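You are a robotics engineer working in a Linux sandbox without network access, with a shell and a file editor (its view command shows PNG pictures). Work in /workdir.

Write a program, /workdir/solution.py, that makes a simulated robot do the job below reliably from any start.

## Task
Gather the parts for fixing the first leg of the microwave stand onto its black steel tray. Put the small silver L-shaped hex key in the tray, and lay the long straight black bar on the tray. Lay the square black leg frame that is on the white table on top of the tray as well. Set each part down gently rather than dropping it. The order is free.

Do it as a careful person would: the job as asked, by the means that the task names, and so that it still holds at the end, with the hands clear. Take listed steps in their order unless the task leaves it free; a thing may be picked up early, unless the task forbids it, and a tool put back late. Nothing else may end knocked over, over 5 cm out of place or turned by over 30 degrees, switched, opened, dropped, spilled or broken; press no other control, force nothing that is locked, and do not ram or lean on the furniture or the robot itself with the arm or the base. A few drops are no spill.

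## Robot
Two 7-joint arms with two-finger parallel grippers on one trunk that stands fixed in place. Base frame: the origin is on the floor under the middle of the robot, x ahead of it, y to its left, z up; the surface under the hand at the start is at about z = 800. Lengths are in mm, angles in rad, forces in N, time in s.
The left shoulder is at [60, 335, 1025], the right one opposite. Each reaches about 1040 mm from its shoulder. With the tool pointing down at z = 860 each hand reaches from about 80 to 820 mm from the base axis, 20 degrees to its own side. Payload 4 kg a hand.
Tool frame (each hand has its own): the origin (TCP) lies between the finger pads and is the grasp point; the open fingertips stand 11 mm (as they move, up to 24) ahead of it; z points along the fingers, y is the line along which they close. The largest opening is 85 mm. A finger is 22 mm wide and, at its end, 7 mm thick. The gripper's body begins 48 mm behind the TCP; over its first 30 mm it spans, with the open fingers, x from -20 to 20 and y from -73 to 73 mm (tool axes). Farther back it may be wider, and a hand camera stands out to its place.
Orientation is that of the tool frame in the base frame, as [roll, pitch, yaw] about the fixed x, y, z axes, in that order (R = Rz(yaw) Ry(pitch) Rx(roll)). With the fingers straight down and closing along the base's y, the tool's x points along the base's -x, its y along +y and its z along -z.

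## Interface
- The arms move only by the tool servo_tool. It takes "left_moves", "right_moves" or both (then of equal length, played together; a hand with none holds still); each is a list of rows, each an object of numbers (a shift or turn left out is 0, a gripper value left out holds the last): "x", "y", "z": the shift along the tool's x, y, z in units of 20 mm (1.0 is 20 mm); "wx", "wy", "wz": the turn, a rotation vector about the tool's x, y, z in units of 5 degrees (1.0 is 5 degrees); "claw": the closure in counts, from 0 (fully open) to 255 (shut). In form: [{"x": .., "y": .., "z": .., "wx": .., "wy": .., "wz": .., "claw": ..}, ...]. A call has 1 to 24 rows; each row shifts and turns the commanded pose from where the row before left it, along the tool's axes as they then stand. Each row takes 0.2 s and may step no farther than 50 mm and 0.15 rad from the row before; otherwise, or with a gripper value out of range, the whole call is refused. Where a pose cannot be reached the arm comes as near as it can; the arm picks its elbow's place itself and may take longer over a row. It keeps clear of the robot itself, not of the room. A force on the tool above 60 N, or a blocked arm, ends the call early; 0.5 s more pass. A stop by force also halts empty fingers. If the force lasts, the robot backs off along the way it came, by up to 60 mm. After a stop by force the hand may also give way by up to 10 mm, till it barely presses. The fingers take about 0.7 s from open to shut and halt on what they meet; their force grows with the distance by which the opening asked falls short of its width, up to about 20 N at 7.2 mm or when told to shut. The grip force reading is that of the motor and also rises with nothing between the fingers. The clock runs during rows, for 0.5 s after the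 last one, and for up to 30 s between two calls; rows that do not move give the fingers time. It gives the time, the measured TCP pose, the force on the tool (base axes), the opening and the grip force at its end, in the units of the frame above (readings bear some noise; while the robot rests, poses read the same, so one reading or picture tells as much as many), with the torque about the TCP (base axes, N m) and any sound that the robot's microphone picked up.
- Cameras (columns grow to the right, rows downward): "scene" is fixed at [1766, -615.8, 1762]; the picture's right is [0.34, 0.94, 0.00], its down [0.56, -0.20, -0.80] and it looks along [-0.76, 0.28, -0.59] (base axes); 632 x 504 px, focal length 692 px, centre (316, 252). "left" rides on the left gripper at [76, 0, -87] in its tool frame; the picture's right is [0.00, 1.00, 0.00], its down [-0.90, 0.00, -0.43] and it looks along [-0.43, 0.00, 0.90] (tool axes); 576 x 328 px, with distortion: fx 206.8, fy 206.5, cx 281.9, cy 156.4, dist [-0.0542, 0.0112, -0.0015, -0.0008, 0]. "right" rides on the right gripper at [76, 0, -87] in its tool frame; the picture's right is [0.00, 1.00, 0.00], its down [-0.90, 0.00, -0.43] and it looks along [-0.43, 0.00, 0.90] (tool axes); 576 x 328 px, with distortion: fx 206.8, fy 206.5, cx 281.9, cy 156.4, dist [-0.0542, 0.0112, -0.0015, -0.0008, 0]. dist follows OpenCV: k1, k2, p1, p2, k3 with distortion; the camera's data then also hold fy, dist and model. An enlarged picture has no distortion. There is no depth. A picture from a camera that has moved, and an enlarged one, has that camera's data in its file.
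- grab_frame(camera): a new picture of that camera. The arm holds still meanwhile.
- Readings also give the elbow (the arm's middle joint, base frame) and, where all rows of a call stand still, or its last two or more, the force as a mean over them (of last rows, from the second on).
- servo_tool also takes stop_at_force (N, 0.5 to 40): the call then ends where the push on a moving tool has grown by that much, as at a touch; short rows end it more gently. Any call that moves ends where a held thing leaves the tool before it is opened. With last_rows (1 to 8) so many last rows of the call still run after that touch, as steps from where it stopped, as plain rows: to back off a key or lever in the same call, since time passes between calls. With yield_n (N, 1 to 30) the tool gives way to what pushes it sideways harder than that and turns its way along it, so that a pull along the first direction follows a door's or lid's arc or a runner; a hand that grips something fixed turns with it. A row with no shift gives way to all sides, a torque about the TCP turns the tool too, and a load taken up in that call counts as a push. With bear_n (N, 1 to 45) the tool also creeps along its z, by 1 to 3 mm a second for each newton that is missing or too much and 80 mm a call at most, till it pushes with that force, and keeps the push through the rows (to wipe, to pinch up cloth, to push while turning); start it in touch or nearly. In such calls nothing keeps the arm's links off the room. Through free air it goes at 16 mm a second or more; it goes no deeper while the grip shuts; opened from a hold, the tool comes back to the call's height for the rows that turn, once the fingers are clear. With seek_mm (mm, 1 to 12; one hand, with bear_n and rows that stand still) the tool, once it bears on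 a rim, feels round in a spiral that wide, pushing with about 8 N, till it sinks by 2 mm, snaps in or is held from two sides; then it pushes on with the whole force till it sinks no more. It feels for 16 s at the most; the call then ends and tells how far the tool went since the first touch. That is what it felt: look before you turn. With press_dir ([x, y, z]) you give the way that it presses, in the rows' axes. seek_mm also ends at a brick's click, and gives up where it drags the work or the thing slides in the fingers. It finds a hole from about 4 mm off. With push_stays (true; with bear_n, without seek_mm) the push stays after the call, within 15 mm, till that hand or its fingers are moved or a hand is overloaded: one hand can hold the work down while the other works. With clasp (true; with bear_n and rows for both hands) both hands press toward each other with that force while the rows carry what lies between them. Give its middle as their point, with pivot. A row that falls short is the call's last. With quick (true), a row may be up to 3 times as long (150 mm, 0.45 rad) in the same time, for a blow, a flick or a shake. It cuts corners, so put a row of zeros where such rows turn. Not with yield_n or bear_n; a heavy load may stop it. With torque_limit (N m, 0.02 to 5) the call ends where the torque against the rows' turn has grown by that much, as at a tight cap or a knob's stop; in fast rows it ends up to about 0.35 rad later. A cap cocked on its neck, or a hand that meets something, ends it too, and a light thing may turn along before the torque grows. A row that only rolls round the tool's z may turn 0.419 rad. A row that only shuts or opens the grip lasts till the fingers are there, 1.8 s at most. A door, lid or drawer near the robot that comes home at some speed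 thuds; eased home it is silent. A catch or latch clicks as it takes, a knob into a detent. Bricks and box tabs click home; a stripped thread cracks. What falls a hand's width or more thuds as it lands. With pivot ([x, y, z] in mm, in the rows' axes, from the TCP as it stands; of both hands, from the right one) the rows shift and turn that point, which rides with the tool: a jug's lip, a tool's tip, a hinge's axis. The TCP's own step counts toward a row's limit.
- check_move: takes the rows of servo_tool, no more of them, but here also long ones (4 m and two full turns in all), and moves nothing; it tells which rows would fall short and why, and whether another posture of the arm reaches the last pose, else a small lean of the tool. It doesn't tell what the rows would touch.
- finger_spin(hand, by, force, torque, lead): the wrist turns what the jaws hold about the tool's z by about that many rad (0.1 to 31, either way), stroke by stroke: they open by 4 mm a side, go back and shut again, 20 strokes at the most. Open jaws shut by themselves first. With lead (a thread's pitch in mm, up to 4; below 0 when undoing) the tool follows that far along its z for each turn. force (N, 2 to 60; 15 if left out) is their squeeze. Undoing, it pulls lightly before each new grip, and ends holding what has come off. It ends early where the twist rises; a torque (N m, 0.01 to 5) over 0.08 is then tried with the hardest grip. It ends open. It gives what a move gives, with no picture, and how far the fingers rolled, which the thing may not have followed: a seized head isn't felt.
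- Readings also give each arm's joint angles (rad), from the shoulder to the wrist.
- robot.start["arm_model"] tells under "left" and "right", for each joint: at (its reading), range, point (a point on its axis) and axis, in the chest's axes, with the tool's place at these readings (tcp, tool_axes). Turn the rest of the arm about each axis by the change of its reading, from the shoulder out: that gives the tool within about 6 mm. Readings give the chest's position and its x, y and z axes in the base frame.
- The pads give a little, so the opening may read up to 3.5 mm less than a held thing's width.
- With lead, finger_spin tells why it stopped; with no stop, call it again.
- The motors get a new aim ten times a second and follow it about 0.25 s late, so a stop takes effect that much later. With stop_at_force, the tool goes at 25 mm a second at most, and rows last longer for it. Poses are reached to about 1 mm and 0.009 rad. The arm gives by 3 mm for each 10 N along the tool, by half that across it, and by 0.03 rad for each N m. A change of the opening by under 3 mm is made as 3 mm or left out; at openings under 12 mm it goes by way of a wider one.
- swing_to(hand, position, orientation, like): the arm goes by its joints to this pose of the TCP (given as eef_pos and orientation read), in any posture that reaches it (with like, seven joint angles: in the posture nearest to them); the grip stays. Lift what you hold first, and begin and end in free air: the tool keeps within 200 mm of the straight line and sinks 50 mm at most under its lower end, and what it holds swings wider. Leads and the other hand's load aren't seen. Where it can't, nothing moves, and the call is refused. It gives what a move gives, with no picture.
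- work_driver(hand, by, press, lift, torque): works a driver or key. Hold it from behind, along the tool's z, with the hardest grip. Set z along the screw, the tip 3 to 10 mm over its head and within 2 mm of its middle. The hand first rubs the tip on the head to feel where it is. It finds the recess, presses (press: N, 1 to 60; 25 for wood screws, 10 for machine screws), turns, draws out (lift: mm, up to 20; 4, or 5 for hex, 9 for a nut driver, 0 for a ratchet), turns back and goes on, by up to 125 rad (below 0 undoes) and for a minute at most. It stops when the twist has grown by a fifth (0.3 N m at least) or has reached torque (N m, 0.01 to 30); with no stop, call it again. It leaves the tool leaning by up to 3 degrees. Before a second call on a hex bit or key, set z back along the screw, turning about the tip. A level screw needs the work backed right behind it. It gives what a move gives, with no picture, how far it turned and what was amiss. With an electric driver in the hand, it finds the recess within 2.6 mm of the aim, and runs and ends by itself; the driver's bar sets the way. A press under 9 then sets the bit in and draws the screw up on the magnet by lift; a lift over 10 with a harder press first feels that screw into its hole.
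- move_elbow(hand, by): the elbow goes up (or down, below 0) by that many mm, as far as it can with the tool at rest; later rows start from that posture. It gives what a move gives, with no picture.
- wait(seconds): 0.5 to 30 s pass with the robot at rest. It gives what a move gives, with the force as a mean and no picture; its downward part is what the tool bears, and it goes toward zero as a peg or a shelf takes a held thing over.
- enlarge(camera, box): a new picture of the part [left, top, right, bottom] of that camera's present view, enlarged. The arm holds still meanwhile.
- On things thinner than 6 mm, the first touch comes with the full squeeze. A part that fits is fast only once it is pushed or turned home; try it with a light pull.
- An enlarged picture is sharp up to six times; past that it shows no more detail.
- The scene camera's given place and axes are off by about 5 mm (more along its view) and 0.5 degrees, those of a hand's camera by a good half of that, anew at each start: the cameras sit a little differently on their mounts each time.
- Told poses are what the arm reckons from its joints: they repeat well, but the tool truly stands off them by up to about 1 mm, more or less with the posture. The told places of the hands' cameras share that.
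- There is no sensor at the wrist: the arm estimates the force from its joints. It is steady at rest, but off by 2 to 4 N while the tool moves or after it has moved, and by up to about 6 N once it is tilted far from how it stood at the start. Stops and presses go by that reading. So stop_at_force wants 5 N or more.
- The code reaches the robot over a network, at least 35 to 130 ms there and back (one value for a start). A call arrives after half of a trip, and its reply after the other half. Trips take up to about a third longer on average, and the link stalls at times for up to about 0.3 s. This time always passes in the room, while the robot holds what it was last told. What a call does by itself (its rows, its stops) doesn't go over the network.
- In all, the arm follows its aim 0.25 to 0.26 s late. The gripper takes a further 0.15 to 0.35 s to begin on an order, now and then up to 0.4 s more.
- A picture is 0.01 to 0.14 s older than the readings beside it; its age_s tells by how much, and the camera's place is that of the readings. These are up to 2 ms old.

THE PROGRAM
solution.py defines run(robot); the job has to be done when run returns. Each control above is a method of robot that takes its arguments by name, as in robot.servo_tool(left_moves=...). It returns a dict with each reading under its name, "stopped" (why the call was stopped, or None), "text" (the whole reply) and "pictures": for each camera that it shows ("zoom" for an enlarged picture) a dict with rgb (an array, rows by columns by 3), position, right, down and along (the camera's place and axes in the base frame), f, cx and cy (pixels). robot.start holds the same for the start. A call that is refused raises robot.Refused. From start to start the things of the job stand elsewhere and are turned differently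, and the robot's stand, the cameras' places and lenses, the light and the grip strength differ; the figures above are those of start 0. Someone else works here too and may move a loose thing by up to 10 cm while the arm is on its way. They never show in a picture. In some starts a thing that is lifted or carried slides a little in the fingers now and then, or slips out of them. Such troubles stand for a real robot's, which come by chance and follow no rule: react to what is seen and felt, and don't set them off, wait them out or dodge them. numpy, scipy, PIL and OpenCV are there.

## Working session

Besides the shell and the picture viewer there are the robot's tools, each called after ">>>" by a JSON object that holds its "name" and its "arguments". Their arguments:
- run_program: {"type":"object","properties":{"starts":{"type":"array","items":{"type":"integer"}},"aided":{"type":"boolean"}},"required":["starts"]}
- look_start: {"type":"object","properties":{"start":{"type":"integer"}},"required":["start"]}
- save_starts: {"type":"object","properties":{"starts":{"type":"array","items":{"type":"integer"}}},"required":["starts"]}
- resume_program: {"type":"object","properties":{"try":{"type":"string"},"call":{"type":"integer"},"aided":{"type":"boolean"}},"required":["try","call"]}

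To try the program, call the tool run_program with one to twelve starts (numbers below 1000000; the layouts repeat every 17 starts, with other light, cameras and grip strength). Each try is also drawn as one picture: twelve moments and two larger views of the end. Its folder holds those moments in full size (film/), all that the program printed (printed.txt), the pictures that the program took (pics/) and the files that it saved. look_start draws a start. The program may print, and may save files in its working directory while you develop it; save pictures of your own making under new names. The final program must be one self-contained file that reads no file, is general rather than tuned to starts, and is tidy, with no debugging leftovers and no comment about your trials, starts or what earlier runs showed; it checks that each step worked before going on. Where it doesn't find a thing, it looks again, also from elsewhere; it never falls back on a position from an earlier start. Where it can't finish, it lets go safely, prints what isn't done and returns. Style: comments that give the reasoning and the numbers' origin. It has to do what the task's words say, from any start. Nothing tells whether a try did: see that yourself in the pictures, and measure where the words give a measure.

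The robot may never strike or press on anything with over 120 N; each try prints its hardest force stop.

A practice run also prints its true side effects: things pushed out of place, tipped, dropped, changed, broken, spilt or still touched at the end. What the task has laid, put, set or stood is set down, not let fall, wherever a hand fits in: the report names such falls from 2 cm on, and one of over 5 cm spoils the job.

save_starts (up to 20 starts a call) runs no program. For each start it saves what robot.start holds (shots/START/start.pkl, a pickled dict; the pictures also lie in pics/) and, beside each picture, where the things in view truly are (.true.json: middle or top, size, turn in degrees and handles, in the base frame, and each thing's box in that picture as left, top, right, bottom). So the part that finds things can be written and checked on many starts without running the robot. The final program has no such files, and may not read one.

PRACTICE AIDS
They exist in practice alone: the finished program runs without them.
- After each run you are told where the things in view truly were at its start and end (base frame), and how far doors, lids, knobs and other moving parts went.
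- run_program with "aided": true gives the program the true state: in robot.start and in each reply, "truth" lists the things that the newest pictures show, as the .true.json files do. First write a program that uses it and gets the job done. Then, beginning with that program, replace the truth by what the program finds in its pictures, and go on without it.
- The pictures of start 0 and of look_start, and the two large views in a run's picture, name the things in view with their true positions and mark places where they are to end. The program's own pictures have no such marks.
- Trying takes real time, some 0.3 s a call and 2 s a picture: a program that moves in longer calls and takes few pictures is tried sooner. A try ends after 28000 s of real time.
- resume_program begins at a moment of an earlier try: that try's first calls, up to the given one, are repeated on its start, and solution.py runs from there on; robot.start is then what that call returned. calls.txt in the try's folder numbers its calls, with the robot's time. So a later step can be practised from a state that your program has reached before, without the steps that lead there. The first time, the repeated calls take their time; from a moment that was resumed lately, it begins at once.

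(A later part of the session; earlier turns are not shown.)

```bash
cd /workdir/dev && cat p5_job.py devtools.py
```

```text
# ---------------------------------------------------------------------------- looking

class Eyes:
    """Takes the pictures that keep the world up to date."""

    def __init__(self, robot, arms, world):
        self.robot, self.arms, self.world = robot, arms, world
        self.finder = Finder(world)
        self.scene = self._view("scene", robot.start["pictures"]["scene"])

    def _view(self, camera, picture):
        return View(camera, picture, self.arms.state, self.finder.mounts)

    def _grab(self, camera):
        return self._view(camera, self.robot.grab_frame(camera=camera)["pictures"][camera])

    def _zoom(self, around, radius):
        """The scene camera's view of a circle on the table."""
        ring = planar(*around[:2, 3], np.linspace(-np.pi, np.pi, 17), TABLE)[:, :3] @ [radius, 0, 0, 1]
        pixels = np.clip(self.scene.project(ring), 0, self.scene.shade.shape[::-1]).astype(int)
        if np.ptp(pixels, axis=0).min() < 30:
            return self._grab("scene")
        box = np.r_[pixels.min(axis=0), pixels.max(axis=0)].tolist()
        return self._view("scene", self.robot.enlarge(camera="scene", box=box)["pictures"]["zoom"])

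    def first_look(self):
        """Find the large things.  The far scene camera misplaces them; the near ones set it right."""
        views = [self._view(camera, self.robot.start["pictures"][camera]) for camera in CAMERAS]
        found = [thing for thing in (self.world.tray, self.world.frame, self.world.bar)
                 if self.finder.find(thing, [self.scene], WORKSPACE, WORKSPACE_REACH)]
        for thing in found:
            self.finder.find(thing, views)

    def locate(self, thing, hands=()):
        """Look for a thing near where it is expected, also with the cameras of these hands."""
        views = [self._zoom(thing.pose, thing.radius + NEARBY)] + [self._grab(hand) for hand in hands]
        return self.finder.find(thing, views, thing.pose, NEARBY, np.pi if thing.name == KEY else 30 * DEG)

    def _peer(self, thing, around):
        """Look down on a place with the nearer hand, from high enough to see 300 mm round it."""
        hand = "left" if around[1, 3] > 0 else "right"
        self.arms.hover(hand, around[:2, 3])
        views = [self._grab(hand)]
        self.arms.park(hand)
        return self.finder.find(thing, views, around, 300)

    def _scan(self, thing):
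        """Look for a thing all over the scene camera's picture."""
        scene = self._grab("scene")
        if thing.name != KEY:
            return self.finder.find(thing, [scene], WORKSPACE, WORKSPACE_REACH)
        # The key is only two pixels thick there: enlarge the likeliest places, then the tray.
        likely = search(thing, scene, scene.hidden(self.world.others(thing)), WORKSPACE, WORKSPACE_REACH, np.pi)
        places = [(pose, NEARBY) for pose in likely]
        places.append((self.world.tray.pose, 260))
        return any(self.finder.find(thing, [self._zoom(around, thing.radius + reach)], around, reach)
                   for around, reach in places)

    def _seek(self, thing):
        """Look where a thing was, from afar and from above; then everywhere, in the same two ways."""
        if thing.pose is not None and (self.locate(thing) or self._peer(thing, thing.pose)):
            return True
        return self._scan(thing) or any(self._peer(thing, planar(x, y, 0, TABLE))
                                        for y, x in product((600, 200, -200, -600), (350, 750)))

    def survey(self):
        """With the hands out of the way, find everything.  A thing once found is masked out."""
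        world = self.world
        for hand in HANDS:
            self.arms.park(hand)
        for thing in (world.tray, world.frame, world.bar, world.key):
            thing.found = self._seek(thing)
            if not world.tray.found:
                return
        world.clutter = small_things(self._grab("scene"), world.others(None))


# ---------------------------------------------------------------------------- the job

LOOK_HEIGHT = 120.0     # from this far over a grip the hand camera takes in most of a part
TRIES = 10              # handlings of one part before it is given up


class Handling:
    """Takes a part, moves it and sets it down as a plan says, as far as that goes well."""

    def __init__(self, job, part, plan):
        self.arms, self.eyes, self.world = job.arms, job.eyes, job.world
        self.part, self.plan = part, plan
        self.hands = list(plan.grips)

    def perform(self):
        try:
            if self._take():
                (self._carry if self.plan.hinge is None else self._draw)()
        finally:
            self._set_down()
            self._let_go()
        self.eyes.locate(self.part, self.hands)

    def _holding(self):
        """The gap may read 3.5 mm under the part's width, or over it if the part is cocked."""
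        width = self.part.height
        return [hand for hand in self.hands if max(width - 5, 1.2) < self.arms.gap(hand) < width + 8]

    def _take(self):
        """Shut the fingers on the part.  False if it is not where the plan expects it."""
        arms, part, plan = self.arms, self.part, self.plan
        planned = part.pose
        arms.set_fingers(self.hands, plan.opening)
        arms.go({hand: lookout(hand, tool, LOOK_HEIGHT) for hand, tool in plan.tools(planned).items()}, FREE)
        if self.eyes.locate(part, self.hands) and part.shift(planned, part.pose) < 25 and self._straddle():
            # For the thin key the fingertips rest on the surface: 2 mm too deep is about 6 N.
            arms.go(plan.tools(raised(part.pose, -2 if part.name == KEY else 0)), TOUCH)
            arms.set_fingers(self.hands, 0)
            if self._holding() == self.hands:
                return True
        self.world.misses += plan.tools(planned).values()
        return False

    def _straddle(self):
        """Bring the open fingers down beside the part, feeling for anything in their way."""
        arms, part, pose = self.arms, self.part, self.part.pose
        if not (arms.go(self.plan.tools(raised(pose, RIM + 18)), LOADED)
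                and arms.go(self.plan.tools(raised(pose, 3)), CLOSE, stop_at_force=10)):
            return False
        # Someone may have moved the part while the hands came down.
        if self.eyes.locate(part, self.hands) and part.shift(pose, part.pose) > 14:
            return False
        part.pose = pose
        return True

    def _lead(self, end, speed, **options):
        """Move the held part to `end`, easing in and out.  False if it stopped short or was lost."""
        part, grips = self.part, {hand: self.plan.grips[hand] for hand in self._holding()}
        count = max(row_count(part.pose @ grip, end @ grip, speed) for grip in grips.values())
        pace = np.r_[0.3, 0.7, np.ones(max(count - 2, 0)), 0.7, 0.3]
        way = between(part.pose, end, np.cumsum(pace) / pace.sum())
        arrived = self.arms.follow({hand: way @ grip for hand, grip in grips.items()}, **options)
        hand = next(iter(grips))
        part.pose = self.arms.aim[hand] @ np.linalg.inv(grips[hand])
        if self._holding() != list(grips):
            print(f"The {part.name} slipped out of the fingers.")
            return False
        return arrived

    def _carry(self):
        """Lift the part just over the rim and bring it above its place."""
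        part, tray, goal = self.part, self.world.tray, self.plan.goal
        on_tray = np.linalg.inv(tray.pose) @ goal
        height = max(self.world.hurdles(part)[:, 2].max(), part.pose[2, 3]) + OVER_RIM
        if self._lead(levelled(part.pose, height), CLOSE) and self._lead(levelled(goal, height), LOADED):
            # The tray is loose too: follow it if it has been moved.
            if self.eyes.locate(tray, self.hands) and part.shift(tray.pose @ on_tray, goal) > 8:
                self._lead(levelled(tray.pose @ on_tray, height), LOADED)

    def _draw(self):
        """Raise the gripped side and pull the part along, its far edge sliding on the table."""
        if self._lead(levelled(self.part.pose, TABLE) @ self.plan.hinge, CLOSE):
            self._lead(levelled(self.plan.goal, TABLE) @ self.plan.hinge, LOADED)

    def _set_down(self):
        """Lower what is still held till it is borne, so that nothing falls when the fingers open."""
        rest, holding = self.world.rest(self.part, self.part.pose), self._holding()
        if holding:
            self.arms.rise(set(self.hands) - set(holding), 30)
            # Aiming 3 mm too deep makes sure of contact; the arm gives that much at 10 N.
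            self._lead(raised(rest, -3), TOUCH, stop_at_force=TOUCH_FORCE)
        self.part.pose = rest

    def _let_go(self):
        arms = self.arms
        arms.set_fingers(self.hands, self.plan.opening)
        arms.rise(self.hands, HOVER)
        arms.go({hand: lookout(hand, arms.aim[hand], LOOK_HEIGHT - HOVER) for hand in self.hands}, FREE)


class Job:
    def __init__(self, robot):
        self.arms = Arms(robot)
        self.world = World()
        self.eyes = Eyes(robot, self.arms, self.world)
        self.tries = dict.fromkeys(self.world.parts, TRIES)

    def _choose(self, part):
        """The best plan that the robot's own check passes, with narrower fingers if need be."""
        for slack in (26, 12):
            planner = Planner(self.world, part, part.height + slack)
            for plans in (planner.carries(part.pose), planner.draws()):
                for plan in islice(plans, 8):
                    stations = [raised(part.pose, HOVER), part.pose, raised(plan.goal, 30), plan.goal]
                    if self.arms.can_go([plan.tools(station) for station in stations]):
                        return plan
        return None

    def step(self):
        """Look at everything, then handle the first part that needs it.  False if none can be."""
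        world = self.world
        self.eyes.survey()
        for part in world.parts if world.tray.found else ():
            if part.found and self.tries[part] and not world.in_place(part) and not world.covered(part):
                world.put_on_top(part)
                plan = self._choose(part)
                if plan:
                    self.tries[part] -= 1
                    Handling(self, part, plan).perform()
                    return True
        return False

    def report(self):
        if not self.world.tray.found:
            print("Not done: the tray was not found.")
        for part in self.world.parts:
            if self.world.in_place(part):
                print(f"The {part.name} lies on the tray.")
            else:
                print(f"Not done: the {part.name} {'is not in its place' if part.found else 'was not found'}.")


def run(robot):
    job = Job(robot)
    try:
        job.eyes.first_look()
        while job.step():
            pass
    except robot.Refused as refusal:
        print(f"Stopped, as the robot refused a call: {refusal}")
    job.report()

# ================= development logging (not part of the final file)
import pickle, time
np.set_printoptions(precision=1, suppress=True, linewidth=200)
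LOG=open('log.txt','w')
_print=print
def print(*a):
    _print(*a,file=LOG,flush=True)
    if not str(a[0]).startswith(' '): _print(*a)
def fmt(p): return 'None' if p is None else f"{p[:3,3]} yaw {yaw_of(p)/DEG:.1f} tilt {np.degrees(np.arccos(min(1,abs(p[2,2])))):.1f}"
def patch(cls,name):
    def deco(f):
        old=getattr(cls,name); setattr(cls,name,lambda *a,**k:f(old,*a,**k))
    return deco
@patch(Arms,'_servo')
def _(old,arms,rows,**opt):
    old(arms,rows,**opt); l=arms.state
    extra=[x for x in l['text'].split('\n') if not x.startswith(('t:','left_','right_','chest')) and 'joints allow' not in x]
    for h in rows:
        print('   ',l['t'],h[0],len(rows[h]),l[h+'_eef_pos'],'F',l[h+'_force'],'T',l[h+'_ft_torque'],'gap',l[h+'_finger_gap'],l[h+'_grasp_force'],'q',np.array(l[h+'_joint angles']),opt or '')
    if extra: print('      !!',' | '.join(extra)[:400])
@patch(Arms,'can_go')
def _(old,*a):
    r=old(*a)
    if not r: print('   check fails')
    return r
@patch(View,'__init__')
def _(old,v,camera,picture,readings,mounts):
    old(v,camera,picture,readings,mounts); v.raw=(camera,picture,{k:x for k,x in readings.items() if k not in('pictures','truth')})
COUNT=[0]
@patch(Finder,'_best_fit')
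def _(old,F,thing,views,around,reach,turn):
    w=F.world; n=COUNT[0]; COUNT[0]+=1
    d=dict(tag=thing.name,args=(around,reach,turn),mounts=F.mounts.copy(),cov=F.covariance,stack=[(t.name,t.pose,t.boxes) for t in w.stack],
           state=views[0].raw[2],pics={v.raw[0]:{**v.raw[1],'rgb':cv2.imencode('.png',v.raw[1]['rgb'])[1]} for v in views})
    t0=time.process_time(); f=old(F,thing,views,around,reach,turn)
    if f is None: print('  see',n,thing.name,'nothing'); return f
    d['pose']=f.pose; d['boxes']=f.boxes; pickle.dump(d,open(f'look{n:02d}.pkl','wb'))
    asp=[k for k,b in enumerate(thing.aspects) if b is f.boxes][0]
    print('  see',n,thing.name,''.join(v.raw[0][0] for v in views),int(reach),fmt(f.pose),'asp',asp,'shift %.0f'%(-1 if thing.pose is None else thing.shift(thing.pose,f.pose)),
          'sup %.2f'%f.support(),' '.join('%.2f/%.2f'%x for x in zip(f.scores,f.seen)),'%.1fs'%(time.process_time()-t0))
    return f
@patch(Finder,'find')
def _(old,F,thing,*a):
    r=old(F,thing,*a)
    if not r: print('NOTSEEN',COUNT[0]-1,thing.name)
    return r
@patch(Handling,'_take')
def _(old,h):
    r=old(h)
    if not r: print('TAKEFAIL',h.part.name,h.arms.state['t'])
    return r
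@patch(Job,'_choose')
def _(old,job,part):
    plan=old(job,part); o=[]
    if plan is None: print('NOPLAN',part.name); return plan
    for h,g in plan.grips.items():
        T=part.pose@g; o.append(f"{h[0]} at {g[:2,3].round()} tilt {np.degrees(np.arcsin(T[2,0])):.0f} lean {np.degrees(np.arcsin(T[2,1])):.0f}")
    print(' PLAN',part.name,'carry' if plan.hinge is None else 'draw',fmt(plan.goal),'; '.join(o),'open',plan.opening)
    return plan
```

```bash
cd /workdir; ls; ls runs | tail -30; d=$(ls -d runs/012*2045*); ls $d; grep -n -B8 -A6 '!!' $d/log.txt | cut -c1-330 | head -70
```

```text
__pycache__
cache
dev
pics
runs
shots
solution.py
start0
007_start0
007_start1
007_start7
008_start0
008_start1
008_start6
009_start1
009_start12
009_start2
009_start3
009_start4
009_start5
009_start8
009_start9
011_start10
011_start11
011_start13
011_start14
012_start15
012_start16
012_start2040
012_start2041
012_start2042
012_start2043
012_start2044
012_start2045
012_start2046
012_start2047
012_start2048
012_start2049
calls.txt
film
film.png
log.txt
look00.pkl
look01.pkl
look02.pkl
look03.pkl
look04.pkl
look05.pkl
look06.pkl
look07.pkl
look08.pkl
look09.pkl
look10.pkl
look11.pkl
look12.pkl
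look13.pkl
look14.pkl
look15.pkl
look16.pkl
look17.pkl
look18.pkl
look19.pkl
look20.pkl
look21.pkl
look22.pkl
look23.pkl
look24.pkl
look25.pkl
look26.pkl
look27.pkl
look28.pkl
look29.pkl
look30.pkl
look31.pkl
look32.pkl
look33.pkl
look34.pkl
look35.pkl
look36.pkl
look37.pkl
look38.pkl
look39.pkl
look40.pkl
look41.pkl
look42.pkl
look43.pkl
look44.pkl
look45.pkl
look46.pkl
look47.pkl
pics
printed.txt
solution.py
17-  see 11 hex key sl 130 [711.  393.7 800. ] yaw 160.0 tilt 0.0 asp 0 shift 1 sup 0.54 0.24/0.27 0.44/0.83 5.1s
18-    60.8 l 4 [703.3, 397.6, 827.1] F [-1.9, 0.1, 4.1] T [0.05, -0.16, 0.26] gap 30.8 0.3 q [-0.4  0.8 -0.3  1.5 -0.   0.5  0.6] 
19-    62.9 l 4 [704.0, 399.0, 827.6] F [-0.9, 1.1, 4.2] T [0.16, -0.26, 0.21] gap 5.6 18.7 q [-0.4  0.8 -0.3  1.5 -0.   0.5  0.6] 
20-    65.5 l 10 [703.1, 397.7, 864.6] F [-1.3, 0.3, -2.2] T [0.13, -0.37, 0.19] gap 5.6 19.1 q [-0.4  0.8 -0.3  1.5 -0.   0.6  0.6] 
21-    71.0 l 24 [620.7, 142.9, 863.9] F [-0.3, 0.5, -0.9] T [-0.07, -0.27, 0.2] gap 5.6 19.1 q [ 0.5  0.6  0.2  1.7 -0.   0.4 -0.3] 
22-    73.2 l 8 [596.2, 66.8, 864.5] F [-0.6, 1.6, -1.1] T [-0.08, -0.21, 0.04] gap 5.6 19.0 q [ 0.8  0.7  0.4  1.7 -0.   0.5 -0.5] 
23-  see 12 tray sl 130 [493.2  63.4 800. ] yaw 90.4 tilt 0.0 asp 0 shift 3 sup 0.76 0.98/1.29 0.19/0.21 1.0s
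24-    80.9 l 24 [595.6, 66.6, 830.8] F [0.8, -0.7, -1.1] T [0.12, -0.07, 0.25] gap 5.6 18.9 q [ 0.8  0.7  0.4  1.7 -0.   0.4 -0.5] {'stop_at_force': 7.0}
25:      !! stops so far: 1, the hardest at 60 N | stopped in row 24 (left hand): the force on the tool passed its limit at 60 N (the readings are from after the stop); the commanded pose is now the measured one
26-    83.5 l 4 [595.8, 66.5, 831.2] F [1.1, 0.4, -1.4] T [0.09, 0.1, 0.12] gap 30.8 0.2 q [ 0.8  0.7  0.4  1.7 -0.   0.4 -0.5] 
27:      !! stops so far: 1, the hardest at 60 N
28-    85.3 l 5 [595.4, 66.4, 886.5] F [0.0, -0.3, -1.4] T [0.17, -0.13, 0.24] gap 30.8 0.0 q [ 0.8  0.6  0.4  1.6 -0.   0.5 -0.5] 
29:      !! stops so far: 1, the hardest at 60 N
30-    86.4 l 2 [595.6, 65.7, 952.0] F [-1.0, 0.6, -0.3] T [0.09, -0.33, 0.2] gap 30.8 0.0 q [ 0.8  0.5  0.4  1.6  0.   0.7 -0.5] 
31:      !! stops so far: 1, the hardest at 60 N
32-  see 13 hex key sl 130 [602.8  67.2 802. ] yaw -179.2 tilt 0.0 asp 0 shift 2 sup 0.96 1.41/1.49 0.94/0.98 4.4s
33-  see 14 tray s 130 [493.3  63.5 800. ] yaw 90.4 tilt 0.0 asp 0 shift 0 sup 0.77 1.13/1.47 0.5s
34-  see 15 leg frame s 130 [ 881.9 -428.7  800. ] yaw -90.8 tilt 0.0 asp 0 shift 2 sup 0.64 0.66/1.02 0.4s
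35-  see 16 bar s 130 [945.2  23.3 800. ] yaw -140.2 tilt 0.0 asp 0 shift 2 sup 0.83 0.84/1.02 0.3s
36-  see 17 hex key s 130 [603.4  64.9 802. ] yaw -179.1 tilt 0.0 asp 0 shift 2 sup 0.94 1.41/1.49 2.4s
37- PLAN bar draw [745.2 -76.7 817.5] yaw -140.2 tilt 3.9 r at [185.  -0.] tilt 24 lean 0 open 45
38-    103.0 r 4 [300.1, -560.0, 1079.6] F [0.0, -1.2, -1.1] T [0.02, -0.01, 0.17] gap 45.2 0.0 q [-0.7  0.1  0.   1.7  0.   1.4  0.1] 
39:      !! stops so far: 1, the hardest at 60 N
40-    107.3 r 18 [803.3, -94.6, 948.5] F [0.1, -1.9, -0.4] T [-0.07, 0.12, 0.21] gap 45.2 0.1 q [ 0.1  1.  -0.5  0.6  0.3  1.1  0.3] 
41:      !! stops so far: 1, the hardest at 60 N
42-  see 18 bar sr 130 [944.9  23.4 800. ] yaw -140.3 tilt 0.0 asp 0 shift 1 sup 0.83 0.84/1.02 0.35/0.53 0.7s
43-    110.4 r 7 [802.6, -94.8, 868.5] F [0.7, -0.9, -1.3] T [-0.01, 0.14, 0.31] gap 45.2 0.1 q [ 0.1  1.1 -0.5  0.8  0.3  0.9  0.3] 
44:      !! stops so far: 1, the hardest at 60 N
45-    112.6 r 8 [803.0, -94.7, 831.9] F [1.3, -1.8, -0.3] T [0.09, 0.22, 0.49] gap 45.2 0.1 q [ 0.1  1.1 -0.5  0.8  0.3  0.8  0.3] {'stop_at_force': 10}
46:      !! stops so far: 1, the hardest at 60 N
47-  see 19 bar sr 130 [945.1  24.1 800. ] yaw -140.3 tilt 0.0 asp 0 shift 1 sup 0.82 0.69/0.84 0.20/0.28 0.7s
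48-    114.7 r 2 [802.7, -94.4, 828.3] F [2.9, -1.7, 0.1] T [-0.04, 0.44, 0.55] gap 45.2 0.0 q [ 0.1  1.1 -0.5  0.8  0.3  0.8  0.3] 
49:      !! stops so far: 1, the hardest at 60 N
50-    116.6 r 4 [802.7, -94.3, 828.8] F [2.7, -1.6, 0.6] T [-0.03, 0.57, 0.54] gap 18.8 21.1 q [ 0.1  1.1 -0.5  0.8  0.3  0.8  0.3] 
51:      !! stops so far: 1, the hardest at 60 N
52-    119.6 r 12 [806.6, -90.2, 874.8] F [0.5, -1.0, -2.2] T [0.39, -0.05, -0.02] gap 18.8 20.5 q [ 0.2  1.2 -0.4  0.5  0.3  1.2  0.4] 
53:      !! stops so far: 1, the hardest at 60 N
54-    124.5 r 21 [606.9, -191.4, 876.1] F [1.7, -1.1, -4.0] T [-0.01, 0.48, 0.15] gap 18.8 21.2 q [-0.2  0.7 -0.5  1.6  0.3  0.6  0.3] 
55:      !! stops so far: 1, the hardest at 60 N
56-    128.2 r 15 [606.0, -192.3, 858.2] F [0.3, -2.7, 0.8] T [0.3, -0.2, 0.15] gap 18.8 21.2 q [-0.2  0.7 -0.5  1.7  0.3  0.5  0.3] {'stop_at_force': 7.0}
57:      !! stops so far: 1, the hardest at 60 N
58-    131.3 r 4 [606.1, -192.4, 859.3] F [2.1, -2.0, -1.9] T [0.09, 0.28, 0.21] gap 44.8 0.0 q [-0.2  0.7 -0.5  1.7  0.3  0.5  0.3] 
59:      !! stops so far: 1, the hardest at 60 N
60-    132.9 r 5 [605.6, -192.2, 911.3] F [-0.3, -1.7, -3.0] T [0.18, -0.27, 0.08] gap 44.8 0.2 q [-0.2  0.6 -0.6  1.7  0.2  0.6  0.3] 
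61:      !! stops so far: 1, the hardest at 60 N
62-    134.1 r 2 [605.1, -192.1, 976.1] F [-0.7, -2.4, -0.7] T [0.17, 0.06, 0.21] gap 44.8 0.0 q [-0.2  0.5 -0.6  1.6  0.2  0.8  0.3] 
63:      !! stops so far: 1, the hardest at 60 N
64-  see 20 bar sr 130 [746.1 -77.9 817.3] yaw -140.2 tilt 3.9 asp 0 shift 2 sup 0.77 0.60/0.77 0.19/0.33 0.8s
65-  see 21 tray s 130 [492.8  64.  800. ] yaw 90.4 tilt 0.0 asp 0 shift 1 sup 0.78 1.04/1.34 0.5s
66-  see 22 leg frame s 130 [ 881.7 -428.5  800. ] yaw -90.9 tilt 0.0 asp 0 shift 1 sup 0.65 0.67/1.03 0.5s
67-  see 23 bar s 130 [745.8 -78.  817.3] yaw -140.2 tilt 3.9 asp 0 shift 0 sup 0.78 0.60/0.77 0.3s
68-  see 24 hex key s 130 [603.   65.4 802. ] yaw -179.1 tilt 0.0 asp 0 shift 1 sup 0.94 1.40/1.49 2.3s
69- PLAN bar carry [492.8  64.  802. ] yaw -124.6 tilt 0.0 r at [ 4. -0.] tilt 8 lean 0 open 45
70-    143.9 r 4 [300.0, -560.1, 1079.6] F [0.4, -1.1, -0.6] T [0.03, 0.23, 0.07] gap 44.8 0.1 q [-0.8  0.1 -0.1  1.7  0.   1.4  0.1] 
71:      !! stops so far: 1, the hardest at 60 N
72-    148.3 r 17 [726.1, -85.4, 964.3] F [0.4, -1.9, -0.4] T [0.09, 0.19, 0.08] gap 44.8 0.0 q [ 0.2  1.  -0.5  0.5  0.4  1.5  0.3] 
73:      !! stops so far: 1, the hardest at 60 N
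74-  see 25 bar sr 130 [745.7 -77.9 817.3] yaw -140.2 tilt 3.9 asp 0 shift 1 sup 0.78 0.60/0.77 0.24/0.34 0.7s
75-    151.4 r 7 [743.9, -79.0, 884.7] F [-0.9, -1.7, -0.5] T [0.1, -0.05, 0.31] gap 44.8 0.0 q [ 0.2  1.1 -0.4  0.5  0.4  1.4  0.2] 
76:      !! stops so far: 1, the hardest at 60 N
77-    153.6 r 8 [743.5, -79.5, 847.5] F [0.0, -0.1, 0.4] T [-0.24, 0.23, 0.15] gap 44.8 0.0 q [ 0.2  1.2 -0.4  0.6  0.4  1.3  0.2] {'stop_at_force': 10}
78:      !! stops so far: 1, the hardest at 60 N
79-  see 26 bar sr 130 [745.9 -78.2 817.3] yaw -140.2 tilt 3.9 asp 0 shift 1 sup 0.77 0.48/0.63 0.17/0.20 0.8s
80-    155.7 r 2 [743.7, -79.1, 844.2] F [-0.6, -2.4, 0.1] T [0.1, 0.15, 0.14] gap 44.8 0.1 q [ 0.2  1.2 -0.4  0.6  0.4  1.3  0.2] 
81:      !! stops so far: 1, the hardest at 60 N
82-    158.5 r 4 [744.1, -79.2, 845.1] F [1.5, -2.4, -1.4] T [0.21, 0.18, 0.19] gap 19.2 21.2 q [ 0.2  1.2 -0.4  0.6  0.4  1.3  0.2] 
83:      !! stops so far: 1, the hardest at 60 N
84-    161.3 r 7 [742.2, -80.6, 865.4] F [0.9, -2.1, -3.5] T [-0.06, 0.16, 0.27] gap 19.2 20.5 q [ 0.2  1.1 -0.4  0.8  0.3  1.2  0.2] 
85:      !! stops so far: 1, the hardest at 60 N
86-    166.8 r 24 [510.2, 49.1, 866.3] F [0.3, -1.9, -4.8] T [0.25, 0.22, 0.12] gap 19.2 20.0 q [ 0.4  0.8 -0.5  1.5  0.4  0.8 -0. ] 
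```

```bash
cd /workdir; for d in runs/012*; do echo == $d; cat $d/printed.txt | cut -c1-200; grep -h '!!' $d/log.txt | cut -c1-200; done; cat dev/vlib.py dev/t_cache.py; ls cache | head -40
```

```text
== runs/012_start15
The hex key lies on the tray.
The bar lies on the tray.
The leg frame lies on the tray.
      !! stopped in row 6 (left hand): the force on the tool changed by as much as was asked; the commanded pose now lies on the row's line, as far along as the tool got
      !! stopped in row 3 (left hand): the force on the tool changed by as much as was asked; the commanded pose now lies on the row's line, as far along as the tool got
      !! stopped in row 16 (right hand): the force on the tool changed by as much as was asked; the commanded pose now lies on the row's line, as far along as the tool got
      !! stopped in row 14 (right hand): the force on the tool changed by as much as was asked; the commanded pose now lies on the row's line, as far along as the tool got
== runs/012_start16
The hex key lies on the tray.
The bar lies on the tray.
The leg frame lies on the tray.
      !! stopped in row 3 (left hand): the force on the tool changed by as much as was asked; the commanded pose now lies on the row's line, as far along as the tool got
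      !! stopped in row 3 (left hand): the force on the tool changed by as much as was asked; the commanded pose now lies on the row's line, as far along as the tool got
      !! stopped in row 20 (right hand): the force on the tool changed by as much as was asked; the commanded pose now lies on the row's line, as far along as the tool got
== runs/012_start2040
The hex key lies on the tray.
The bar lies on the tray.
The leg frame lies on the tray.
      !! stopped in row 3 (right hand): the force on the tool changed by as much as was asked; the commanded pose now lies on the row's line, as far along as the tool got
      !! stopped in row 11 (right hand): the force on the tool changed by as much as was asked; the commanded pose now lies on the row's line, as far along as the tool got
== runs/012_start2041
The hex key lies on the tray.
The bar lies on the tray.
The leg frame lies on the tray.
      !! stopped in row 6 (left hand): the force on the tool changed by as much as was asked; the commanded pose now lies on the row's line, as far along as the tool got
      !! stopped in row 3 (left hand): the force on the tool changed by as much as was asked; the commanded pose now lies on the row's line, as far along as the tool got
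      !! stopped in row 6 (right hand): the force on the tool changed by as much as was asked; the commanded pose now lies on the row's line, as far along as the tool got
      !! stopped in row 14 (right hand): the force on the tool changed by as much as was asked; the commanded pose now lies on the row's line, as far along as the tool got
== runs/012_start2042
The hex key lies on the tray.
The bar lies on the tray.
The leg frame lies on the tray.
      !! stopped in row 3 (left hand): the force on the tool changed by as much as was asked; the commanded pose now lies on the row's line, as far along as the tool got
      !! stopped in row 6 (left hand): the force on the tool changed by as much as was asked; the commanded pose now lies on the row's line, as far along as the tool got
      !! stopped in row 3 (left hand): the force on the tool changed by as much as was asked; the commanded pose now lies on the row's line, as far along as the tool got
      !! stopped in row 6 (right hand): the force on the tool changed by as much as was asked; the commanded pose now lies on the row's line, as far along as the tool got
      !! stopped in row 7 (left hand): the force on the tool changed by as much as was asked; the commanded pose now lies on the row's line, as far along as the tool got
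== runs/012_start2043
The leg frame slipped out of the fingers.
The hex key lies on the tray.
The bar lies on the tray.
The leg frame lies on the tray.
      !! stopped in row 3 (left hand): the force on the tool changed by as much as was asked; the commanded pose now lies on the row's line, as far along as the tool got
      !! stopped in row 3 (left hand): the force on the tool changed by as much as was asked; the commanded pose now lies on the row's line, as far along as the tool got
      !! stopped in row 23 (right hand): the held thing left the tool; the commanded pose is now the measured one
      !! stopped in row 11 (left hand): the force on the tool changed by as much as was asked; the commanded pose now lies on the row's line, as far along as the tool got
== runs/012_start2044
The hex key lies on the tray.
The bar lies on the tray.
The leg frame lies on the tray.
      !! stopped in row 3 (left hand): the force on the tool changed by as much as was asked; the commanded pose now lies on the row's line, as far along as the tool got
      !! stopped in row 22 (right hand): the force on the tool changed by as much as was asked; the commanded pose now lies on the row's line, as far along as the tool got
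      !! stopped in row 14 (left hand): the force on the tool changed by as much as was asked; the commanded pose now lies on the row's line, as far along as the tool got
== runs/012_start2045
The hex key lies on the tray.
The bar lies on the tray.
The leg frame lies on the tray.
      !! stops so far: 1, the hardest at 60 N | stopped in row 24 (left hand): the force on the tool passed its limit at 60 N (the readings are from after the stop); the commanded pose is now the meas
      !! stops so far: 1, the hardest at 60 N
      !! stops so far: 1, the hardest at 60 N
      !! stops so far: 1, the hardest at 60 N
      !! stops so far: 1, the hardest at 60 N
      !! stops so far: 1, the hardest at 60 N
      !! stops so far: 1, the hardest at 60 N
      !! stops so far: 1, the hardest at 60 N
      !! stops so far: 1, the hardest at 60 N
      !! stops so far: 1, the hardest at 60 N
      !! stops so far: 1, the hardest at 60 N
      !! stops so far: 1, the hardest at 60 N
      !! stops so far: 1, the hardest at 60 N
      !! stops so far: 1, the hardest at 60 N
      !! stops so far: 1, the hardest at 60 N
      !! stops so far: 1, the hardest at 60 N
      !! stops so far: 1, the hardest at 60 N
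      !! stops so far: 1, the hardest at 60 N
      !! stops so far: 1, the hardest at 60 N
      !! stops so far: 1, the hardest at 60 N
      !! stops so far: 1, the hardest at 60 N
      !! stops so far: 1, the hardest at 60 N
      !! stops so far: 1, the hardest at 60 N
      !! stops so far: 1, the hardest at 60 N
      !! stops so far: 1, the hardest at 60 N
      !! stops so far: 1, the hardest at 60 N
      !! stops so far: 1, the hardest at 60 N
      !! stops so far: 1, the hardest at 60 N
      !! stops so far: 1, the hardest at 60 N
      !! stops so far: 1, the hardest at 60 N
      !! stops so far: 1, the hardest at 60 N
      !! stops so far: 1, the hardest at 60 N
      !! stops so far: 1, the hardest at 60 N
      !! stops so far: 1, the hardest at 60 N
      !! stops so far: 1, the hardest at 60 N
      !! stops so far: 1, the hardest at 60 N
      !! stops so far: 1, the hardest at 60 N
      !! stops so far: 1, the hardest at 60 N
      !! stops so far: 1, the hardest at 60 N
      !! stops so far: 1, the hardest at 60 N | stopped in row 22 (right hand): the force on the tool changed by as much as was asked; the commanded pose now lies on the row's line, as far along as th
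      !! stops so far: 1, the hardest at 60 N
      !! stops so far: 1, the hardest at 60 N
      !! stops so far: 1, the hardest at 60 N
      !! stops so far: 1, the hardest at 60 N
      !! stops so far: 1, the hardest at 60 N
      !! stops so far: 1, the hardest at 60 N
      !! stops so far: 1, the hardest at 60 N
      !! stops so far: 1, the hardest at 60 N
      !! stops so far: 1, the hardest at 60 N
      !! stops so far: 1, the hardest at 60 N
      !! stops so far: 1, the hardest at 60 N
      !! stops so far: 1, the hardest at 60 N
      !! stops so far: 1, the hardest at 60 N
      !! stops so far: 1, the hardest at 60 N
      !! stops so far: 1, the hardest at 60 N
      !! stops so far: 1, the hardest at 60 N
== runs/012_start2046
The hex key lies on the tray.
The bar lies on the tray.
The leg frame lies on the tray.
      !! stopped in row 3 (left hand): the force on the tool changed by as much as was asked; the commanded pose now lies on the row's line, as far along as the tool got
      !! stopped in row 5 (right hand): the force on the tool changed by as much as was asked; the commanded pose now lies on the row's line, as far along as the tool got
      !! stopped in row 11 (right hand): the force on the tool changed by as much as was asked; the commanded pose now lies on the row's line, as far along as the tool got
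== runs/012_start2047
The hex key lies on the tray.
The bar lies on the tray.
The leg frame lies on the tray.
      !! stopped in row 3 (left hand): the force on the tool changed by as much as was asked; the commanded pose now lies on the row's line, as far along as the tool got
      !! stopped in row 21 (right hand): the force on the tool changed by as much as was asked; the commanded pose now lies on the row's line, as far along as the tool got
== runs/012_start2048
The hex key slipped out of the fingers.
The hex key lies on the tray.
The bar lies on the tray.
The leg frame lies on the tray.
      !! stopped in row 24 (left hand): the force on the tool changed by as much as was asked; the commanded pose now lies on the row's line, as far along as the tool got
      !! stopped in row 24 (left hand): the force on the tool changed by as much as was asked; the commanded pose now lies on the row's line, as far along as the tool got
      !! stopped in row 17 (right hand): the force on the tool changed by as much as was asked; the commanded pose now lies on the row's line, as far along as the tool got
      !! stopped in row 12 (right hand): the force on the tool changed by as much as was asked; the commanded pose now lies on the row's line, as far along as the tool got
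== runs/012_start2049
The hex key lies on the tray.
The bar lies on the tray.
The leg frame lies on the tray.
      !! stopped in row 6 (left hand): the force on the tool changed by as much as was asked; the commanded pose now lies on the row's line, as far along as the tool got
      !! stopped in row 3 (left hand): the force on the tool changed by as much as was asked; the commanded pose now lies on the row's line, as far along as the tool got
      !! stopped in row 6 (right hand): the force on the tool changed by as much as was asked; the commanded pose now lies on the row's line, as far along as the tool got
import pickle,json,glob,sys,time
exec(open('/workdir/dev/p1_geometry.py').read()+open('/workdir/dev/p2_vision.py').read())
np.set_printoptions(precision=1,suppress=True,linewidth=200)
cv2.setNumThreads(1)
TN={'steel tray':'tray','hex key':'key','brace bar':'bar','leg frame':'frame'}
def true_poses(tr):
    return {TN[t['name']]:planar(*t['centre'][:2],t['yaw']*DEG,TABLE)@planar(0,-13.75*(t['name']=='hex key'),0) for t in tr if t['name'] in TN}
def load(f):
    d=pickle.load(open(f,'rb'))
    for p in d['pics'].values(): p['rgb']=cv2.imdecode(p['rgb'],1)
    return d
def err(thing,pose,true):
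    per=np.pi if thing.name in (TRAY,BAR) else 2*np.pi
    d=np.linalg.inv(levelled(true,0))@pose
    return np.r_[d[:2,3],((yaw_of(pose)-yaw_of(true)+per/2)%per-per/2)/DEG]
def overlay(view,things,mask=None,poses=None):
    im=cv2.cvtColor(np.uint8(np.clip((view.shade-2.5)/3.1*255,0,255)),cv2.COLOR_GRAY2BGR)
    m=view.robot if mask is None else mask
    im[m>0,0]=np.minimum(255,im[m>0,0].astype(int)+70); im[m>0,2]=im[m>0,2]*0.75
    for k,t in enumerate(things):
        pose=t.pose if poses is None else poses[k]
        if pose is None: continue
        for z,c in ((t.height,(0,0,255)),):
            for u,v in view.project(apply(pose@planar(0,0,0,z),t.sides(8 if t.name==KEY else 20)[0])):
                if 0<=u<700 and 0<=v<600: cv2.circle(im,(int(round(u)),int(round(v))),1,c,-1)
    return im
def sheet(ims,f,cols=3):
    h=max(i.shape[0] for i in ims); w=max(i.shape[1] for i in ims)
    ims=[np.pad(i,((0,h-i.shape[0]),(0,w-i.shape[1]),(0,0))) for i in ims]
    while len(ims)%cols: ims.append(ims[0]*0)
    cv2.imwrite(f,np.vstack([np.hstack(ims[i:i+cols]) for i in range(0,len(ims),cols)]))
def show_fit(*a): pass
exec(open('/workdir/dev/vlib.py').read())
import os
os.makedirs('/workdir/cache',exist_ok=True)
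for s in sys.argv[1:]:
    d=pickle.load(open(f'/workdir/shots/{s}/start.pkl','rb'))
    w=World(); F=Finder(w)
    V=[View(c,d['pictures'][c],d,F.mounts) for c in CAMERAS]
    for n in ('tray','frame','bar'):
        th=getattr(w,n); f=F.best_fit(th,V[:1],planar(650,0,0,TABLE),850,np.pi if n=='frame' else np.pi/2); th.pose=f.pose
    for n in ('tray','frame','bar'):
        th=getattr(w,n); f=F.best_fit(th,V,th.pose,0,0,(40,20,10,4) if n=='tray' else (20,10,4)); F.accept(th,f)
    pickle.dump((F.mounts,F.covariance,{n:getattr(w,n).pose for n in ('tray','frame','bar')}),open(f'/workdir/cache/{s}.pkl','wb'))
0.pkl
1.pkl
10.pkl
101.pkl
102.pkl
103.pkl
104.pkl
105.pkl
106.pkl
107.pkl
108.pkl
109.pkl
11.pkl
110.pkl
111.pkl
112.pkl
113.pkl
114.pkl
115.pkl
116.pkl
117.pkl
12.pkl
13.pkl
14.pkl
15.pkl
16.pkl
2.pkl
3.pkl
4.pkl
5.pkl
6.pkl
7.pkl
8.pkl
9.pkl
```

```bash
cd /workdir; for d in runs/012*; do echo == $d; awk '/PLAN hex key/{f=1} /PLAN bar/{f=0} f' $d/log.txt | grep -v '^  see' | grep -v 'stops so far: 1, the hardest at 60 N$' | sed 's/ T \[[^]]*\]//; s/ q \[[^]]*\]//' | cut -c1-130 | sed -n '1p;5,15p' | grep -v 'gap 3[01].* 0\.[0-9] $' ; done 2>&1 | head -130
```

```text
== runs/012_start15
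 PLAN hex key carry [498.5  19.6 802. ] yaw 60.7 tilt 0.0 l at [16.  0.] tilt -24 lean 0 open 31
    52.9 l 8 [554.0, 472.3, 830.0] F [2.0, -0.2, 0.3] gap 31.2 0.0 {'stop_at_force': 10}
    62.0 l 4 [554.8, 473.2, 826.4] F [2.2, -0.5, 3.0] gap 5.5 31.4 
    65.3 l 10 [554.0, 472.8, 863.7] F [0.5, 1.0, -1.6] gap 5.5 31.7 
    70.8 l 24 [523.1, 198.9, 865.2] F [1.5, 0.9, -1.0] gap 5.5 31.7 
    74.3 l 15 [505.1, 32.7, 864.8] F [1.0, 1.6, -1.0] gap 5.5 31.4 
    80.8 l 24 [504.9, 32.9, 830.4] F [3.0, 1.2, 0.0] gap 5.5 32.3 {'stop_at_force': 7.0}
    82.0 l 3 [505.1, 32.9, 828.4] F [3.0, 0.3, 3.2] gap 5.5 31.2 {'stop_at_force': 7.0}
== runs/012_start16
 PLAN hex key carry [352.5  91.9 802. ] yaw -93.2 tilt 0.0 l at [16.  0.] tilt -24 lean 0 open 31
    53.9 l 8 [618.1, 390.8, 829.9] F [-1.1, -0.9, 0.9] gap 30.7 0.1 {'stop_at_force': 10}
    62.4 l 4 [618.0, 390.2, 826.7] F [-1.4, -1.0, 5.3] gap 5.6 28.2 
    65.0 l 10 [618.4, 391.7, 865.2] F [0.2, 0.1, -1.6] gap 5.6 28.3 
    70.3 l 24 [445.0, 185.3, 863.4] F [-0.9, -0.2, -0.4] gap 5.6 28.2 
    73.5 l 13 [354.8, 77.1, 862.5] F [0.4, -0.5, -1.0] gap 5.6 27.6 
    80.2 l 24 [355.7, 77.4, 828.6] F [-0.2, -1.1, 1.0] gap 5.6 28.2 {'stop_at_force': 7.0}
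    81.7 l 3 [355.5, 77.3, 828.6] F [-0.6, -1.0, 0.8] gap 5.6 27.4 {'stop_at_force': 7.0}
      !! stopped in row 3 (left hand): the force on the tool changed by as much as was asked; the commanded pose now lies on the r
== runs/012_start2040
 PLAN hex key carry [495.7  79.1 802. ] yaw -84.5 tilt 0.0 l at [16.  0.] tilt -24 lean 0 open 31
    52.2 l 8 [522.7, 461.4, 828.6] F [-0.3, 1.4, 0.1] gap 31.6 0.1 {'stop_at_force': 10}
    60.7 l 4 [522.7, 460.9, 826.6] F [-0.3, -1.2, 5.0] gap 5.6 34.9 
    63.3 l 10 [522.7, 461.5, 864.3] F [0.2, -0.1, -0.7] gap 5.6 34.7 
    68.6 l 24 [504.7, 192.5, 863.1] F [1.4, 1.2, 0.4] gap 5.6 34.3 
    71.6 l 12 [496.9, 62.6, 863.9] F [0.9, 3.1, -0.6] gap 5.6 34.5 
    78.4 l 24 [497.0, 63.9, 828.6] F [0.9, 1.0, 0.3] gap 5.6 34.6 {'stop_at_force': 7.0}
    79.6 l 3 [497.1, 63.8, 828.5] F [-0.3, 1.9, 6.0] gap 5.6 35.2 {'stop_at_force': 7.0}
== runs/012_start2041
 PLAN hex key carry [387.7 174.6 802. ] yaw 71.0 tilt 0.0 l at [9. 0.] tilt -24 lean 0 open 31
    52.7 l 8 [619.9, 490.8, 830.2] F [2.2, 0.7, 0.4] gap 31.7 0.0 {'stop_at_force': 10}
    61.2 l 4 [620.1, 491.6, 826.6] F [2.5, 1.6, 2.9] gap 5.5 19.2 
    63.8 l 10 [620.0, 491.0, 864.9] F [1.1, 1.1, -1.6] gap 5.5 18.9 
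    69.2 l 24 [459.4, 276.3, 864.4] F [0.5, 0.5, -0.8] gap 5.5 19.1 
    72.0 l 11 [389.9, 182.5, 864.5] F [2.7, 2.0, -0.9] gap 5.5 18.8 
    78.8 l 24 [390.1, 182.2, 829.0] F [1.0, 2.3, 0.6] gap 5.5 18.9 {'stop_at_force': 7.0}
    80.0 l 3 [390.9, 183.4, 828.5] F [-0.2, 2.5, 4.4] gap 5.5 19.1 {'stop_at_force': 7.0}
== runs/012_start2042
 PLAN hex key carry [372.6 238.9 802. ] yaw -97.0 tilt 0.0 l at [12. -0.] tilt -24 lean 0 open 31
    53.1 l 8 [323.2, 578.0, 829.6] F [-1.2, -0.6, 1.1] gap 31.1 0.1 {'stop_at_force': 10}
    62.0 l 4 [323.7, 578.4, 826.6] F [2.1, 0.1, 7.0] gap 5.6 35.2 
    64.6 l 10 [322.8, 577.9, 863.9] F [-0.5, 0.5, -0.2] gap 5.6 35.6 
    70.1 l 24 [359.2, 308.6, 863.9] F [0.5, -0.1, 0.8] gap 4.9 35.1 
    72.3 l 8 [370.6, 227.1, 863.1] F [-2.1, -1.9, 1.2] gap 4.9 35.0 
    79.2 l 24 [370.1, 227.7, 830.2] F [-2.0, -0.6, 4.8] gap 4.9 35.3 {'stop_at_force': 7.0}
    80.4 l 3 [370.1, 227.6, 830.2] F [-1.4, -1.9, 0.7] gap 4.9 34.7 {'stop_at_force': 7.0}
      !! stopped in row 3 (left hand): the force on the tool changed by as much as was asked; the commanded pose now lies on the r
== runs/012_start2043
 PLAN hex key carry [421.2 182.1 802. ] yaw 60.3 tilt 0.0 l at [16.  0.] tilt -24 lean 0 open 31
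    50.2 l 8 [410.4, 580.9, 829.1] F [-0.1, 0.1, 1.5] gap 31.6 0.1 {'stop_at_force': 10}
    58.7 l 4 [411.2, 581.0, 826.3] F [0.8, -0.5, 3.1] gap 5.6 23.1 
    61.3 l 10 [410.1, 581.5, 864.3] F [-0.7, -0.4, -1.1] gap 5.6 22.8 
    66.6 l 24 [423.0, 312.3, 864.2] F [-1.2, 0.1, 0.9] gap 5.6 23.4 
    69.3 l 11 [428.9, 195.8, 863.3] F [-0.3, -0.8, 0.3] gap 5.6 23.0 
    76.0 l 24 [428.6, 195.4, 828.3] F [-0.1, 0.5, 0.4] gap 5.6 22.9 {'stop_at_force': 7.0}
    77.4 l 3 [428.7, 195.4, 828.3] F [-0.3, 0.5, 0.4] gap 5.6 23.1 {'stop_at_force': 7.0}
      !! stopped in row 3 (left hand): the force on the tool changed by as much as was asked; the commanded pose now lies on the r
== runs/012_start2044
 PLAN hex key carry [284.  114.3 802. ] yaw -59.4 tilt 0.0 l at [16.  0.] tilt -24 lean 0 open 31
    51.4 l 8 [256.5, 435.5, 828.5] F [1.0, 0.8, 1.3] gap 30.8 0.0 {'stop_at_force': 10}
    60.3 l 4 [257.7, 435.3, 826.4] F [0.7, 0.4, 7.4] gap 5.6 25.3 
    62.8 l 10 [256.5, 435.0, 864.1] F [0.7, -0.5, -2.6] gap 5.6 25.0 
    68.2 l 24 [284.7, 169.9, 863.6] F [0.0, 1.0, -0.6] gap 5.6 25.2 
    70.1 l 7 [291.5, 101.0, 863.4] F [0.1, 1.4, -1.1] gap 5.6 25.5 
    76.6 l 24 [291.5, 101.4, 828.5] F [1.7, -0.6, 1.6] gap 5.6 24.3 {'stop_at_force': 7.0}
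    78.0 l 3 [291.5, 101.2, 828.4] F [1.3, -0.9, 1.8] gap 5.6 24.9 {'stop_at_force': 7.0}
      !! stopped in row 3 (left hand): the force on the tool changed by as much as was asked; the commanded pose now lies on the r
== runs/012_start2045
 PLAN hex key carry [604.2  66.1 802. ] yaw -179.6 tilt 0.0 l at [ 9. -0.] tilt 24 lean 0 open 31
    53.9 l 8 [702.7, 397.8, 828.8] F [-0.4, 0.3, -0.2] gap 30.8 0.0 {'stop_at_force': 10}
    62.9 l 4 [704.0, 399.0, 827.6] F [-0.9, 1.1, 4.2] gap 5.6 18.7 
    65.5 l 10 [703.1, 397.7, 864.6] F [-1.3, 0.3, -2.2] gap 5.6 19.1 
    71.0 l 24 [620.7, 142.9, 863.9] F [-0.3, 0.5, -0.9] gap 5.6 19.1 
    73.2 l 8 [596.2, 66.8, 864.5] F [-0.6, 1.6, -1.1] gap 5.6 19.0 
    80.9 l 24 [595.6, 66.6, 830.8] F [0.8, -0.7, -1.1] gap 5.6 18.9 {'stop_at_force': 7.0}
      !! stops so far: 1, the hardest at 60 N | stopped in row 24 (left hand): the force on the tool passed its limit at 60 N (the
== runs/012_start2046
 PLAN hex key carry [365.7 213.6 802. ] yaw 33.4 tilt 0.0 l at [16.  0.] tilt -24 lean 0 open 31
    52.4 l 8 [518.4, 529.7, 829.0] F [-1.3, 1.2, 2.8] gap 31.6 0.2 {'stop_at_force': 10}
    60.5 l 4 [519.1, 530.7, 826.5] F [-0.3, 1.9, 7.2] gap 5.6 33.9 
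    63.0 l 10 [519.2, 530.1, 864.2] F [-0.5, 0.2, -0.2] gap 5.6 33.7 
    68.4 l 24 [409.1, 284.3, 866.1] F [0.2, 2.2, 0.9] gap 5.6 33.5 
    70.3 l 7 [380.3, 221.0, 865.5] F [0.4, 3.5, 2.7] gap 5.6 33.4 
    77.1 l 24 [380.0, 220.4, 830.4] F [0.1, 1.5, 3.8] gap 5.6 33.4 {'stop_at_force': 7.0}
    78.3 l 3 [380.6, 220.3, 828.6] F [1.5, -0.7, 4.2] gap 5.6 33.5 {'stop_at_force': 7.0}
== runs/012_start2047
 PLAN hex key carry [311.   65.7 802. ] yaw -21.3 tilt 0.0 l at [16.  0.] tilt -24 lean 0 open 31
    52.0 l 8 [556.9, 501.6, 829.2] F [0.8, 0.1, -0.3] gap 30.7 0.2 {'stop_at_force': 10}
    60.9 l 4 [558.3, 500.4, 826.7] F [0.1, -0.5, 4.8] gap 5.6 21.8 
    63.5 l 10 [556.9, 501.2, 863.9] F [0.3, -0.8, 0.2] gap 5.6 21.5 
    69.0 l 24 [429.4, 260.1, 863.5] F [1.4, 0.3, -0.4] gap 5.6 22.4 
    73.6 l 20 [324.1, 60.7, 863.8] F [1.1, 0.7, -0.4] gap 5.6 22.3 
    80.6 l 24 [323.7, 60.6, 828.7] F [0.9, 0.7, 0.3] gap 5.6 21.7 {'stop_at_force': 7.0}
    81.8 l 3 [325.3, 60.0, 828.7] F [1.9, -0.4, 2.1] gap 5.6 22.2 {'stop_at_force': 7.0}
== runs/012_start2048
 PLAN hex key carry [ 334.5 -107.9  802. ] yaw 123.0 tilt 0.0 l at [12. -0.] tilt -24 lean 0 open 31
    51.7 l 8 [400.6, 426.2, 829.1] F [-0.9, 1.7, 0.3] gap 31.2 0.0 {'stop_at_force': 10}
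    60.3 l 4 [401.0, 426.0, 826.0] F [-2.7, 1.0, 5.5] gap 5.6 21.8 
    62.9 l 10 [399.9, 426.0, 864.5] F [0.0, -1.3, -1.4] gap 5.6 22.0 
    68.2 l 24 [363.0, 152.2, 863.2] F [-1.8, 3.7, 0.1] gap 5.6 21.8 
    73.2 l 22 [330.4, -97.3, 862.2] F [-0.9, 2.3, 0.7] gap 5.6 22.3 
    79.9 l 24 [330.4, -96.8, 832.4] F [1.1, 0.6, 2.6] gap 0.0 14.2 {'stop_at_force': 7.0}
      !! stopped in row 24 (left hand): the force on the tool changed by as much as was asked; the commanded pose now lies on the 
The hex key slipped out of the fingers.
== runs/012_start2049
 PLAN hex key carry [378.   64.2 802. ] yaw -14.5 tilt 0.0 l at [16.  0.] tilt -24 lean 0 open 31
    52.6 l 8 [394.5, 366.3, 829.4] F [1.9, 0.2, 1.2] gap 31.2 0.1 {'stop_at_force': 10}
    61.4 l 4 [396.0, 366.8, 826.7] F [1.5, -0.1, 5.0] gap 5.6 25.0 
    64.0 l 10 [395.1, 366.6, 864.5] F [-0.4, -1.0, -0.3] gap 5.6 24.4 
    69.4 l 24 [394.6, 95.3, 864.6] F [1.9, 0.4, 1.3] gap 5.6 24.9 
    70.8 l 4 [394.7, 59.9, 864.6] F [2.2, 0.8, 0.7] gap 5.6 24.8 
    77.7 l 24 [393.6, 60.4, 829.7] F [0.8, -0.1, 2.6] gap 5.6 24.5 {'stop_at_force': 7.0}
    78.9 l 3 [394.3, 59.6, 828.8] F [0.4, 0.7, 6.3] gap 5.6 24.5 {'stop_at_force': 7.0}
```

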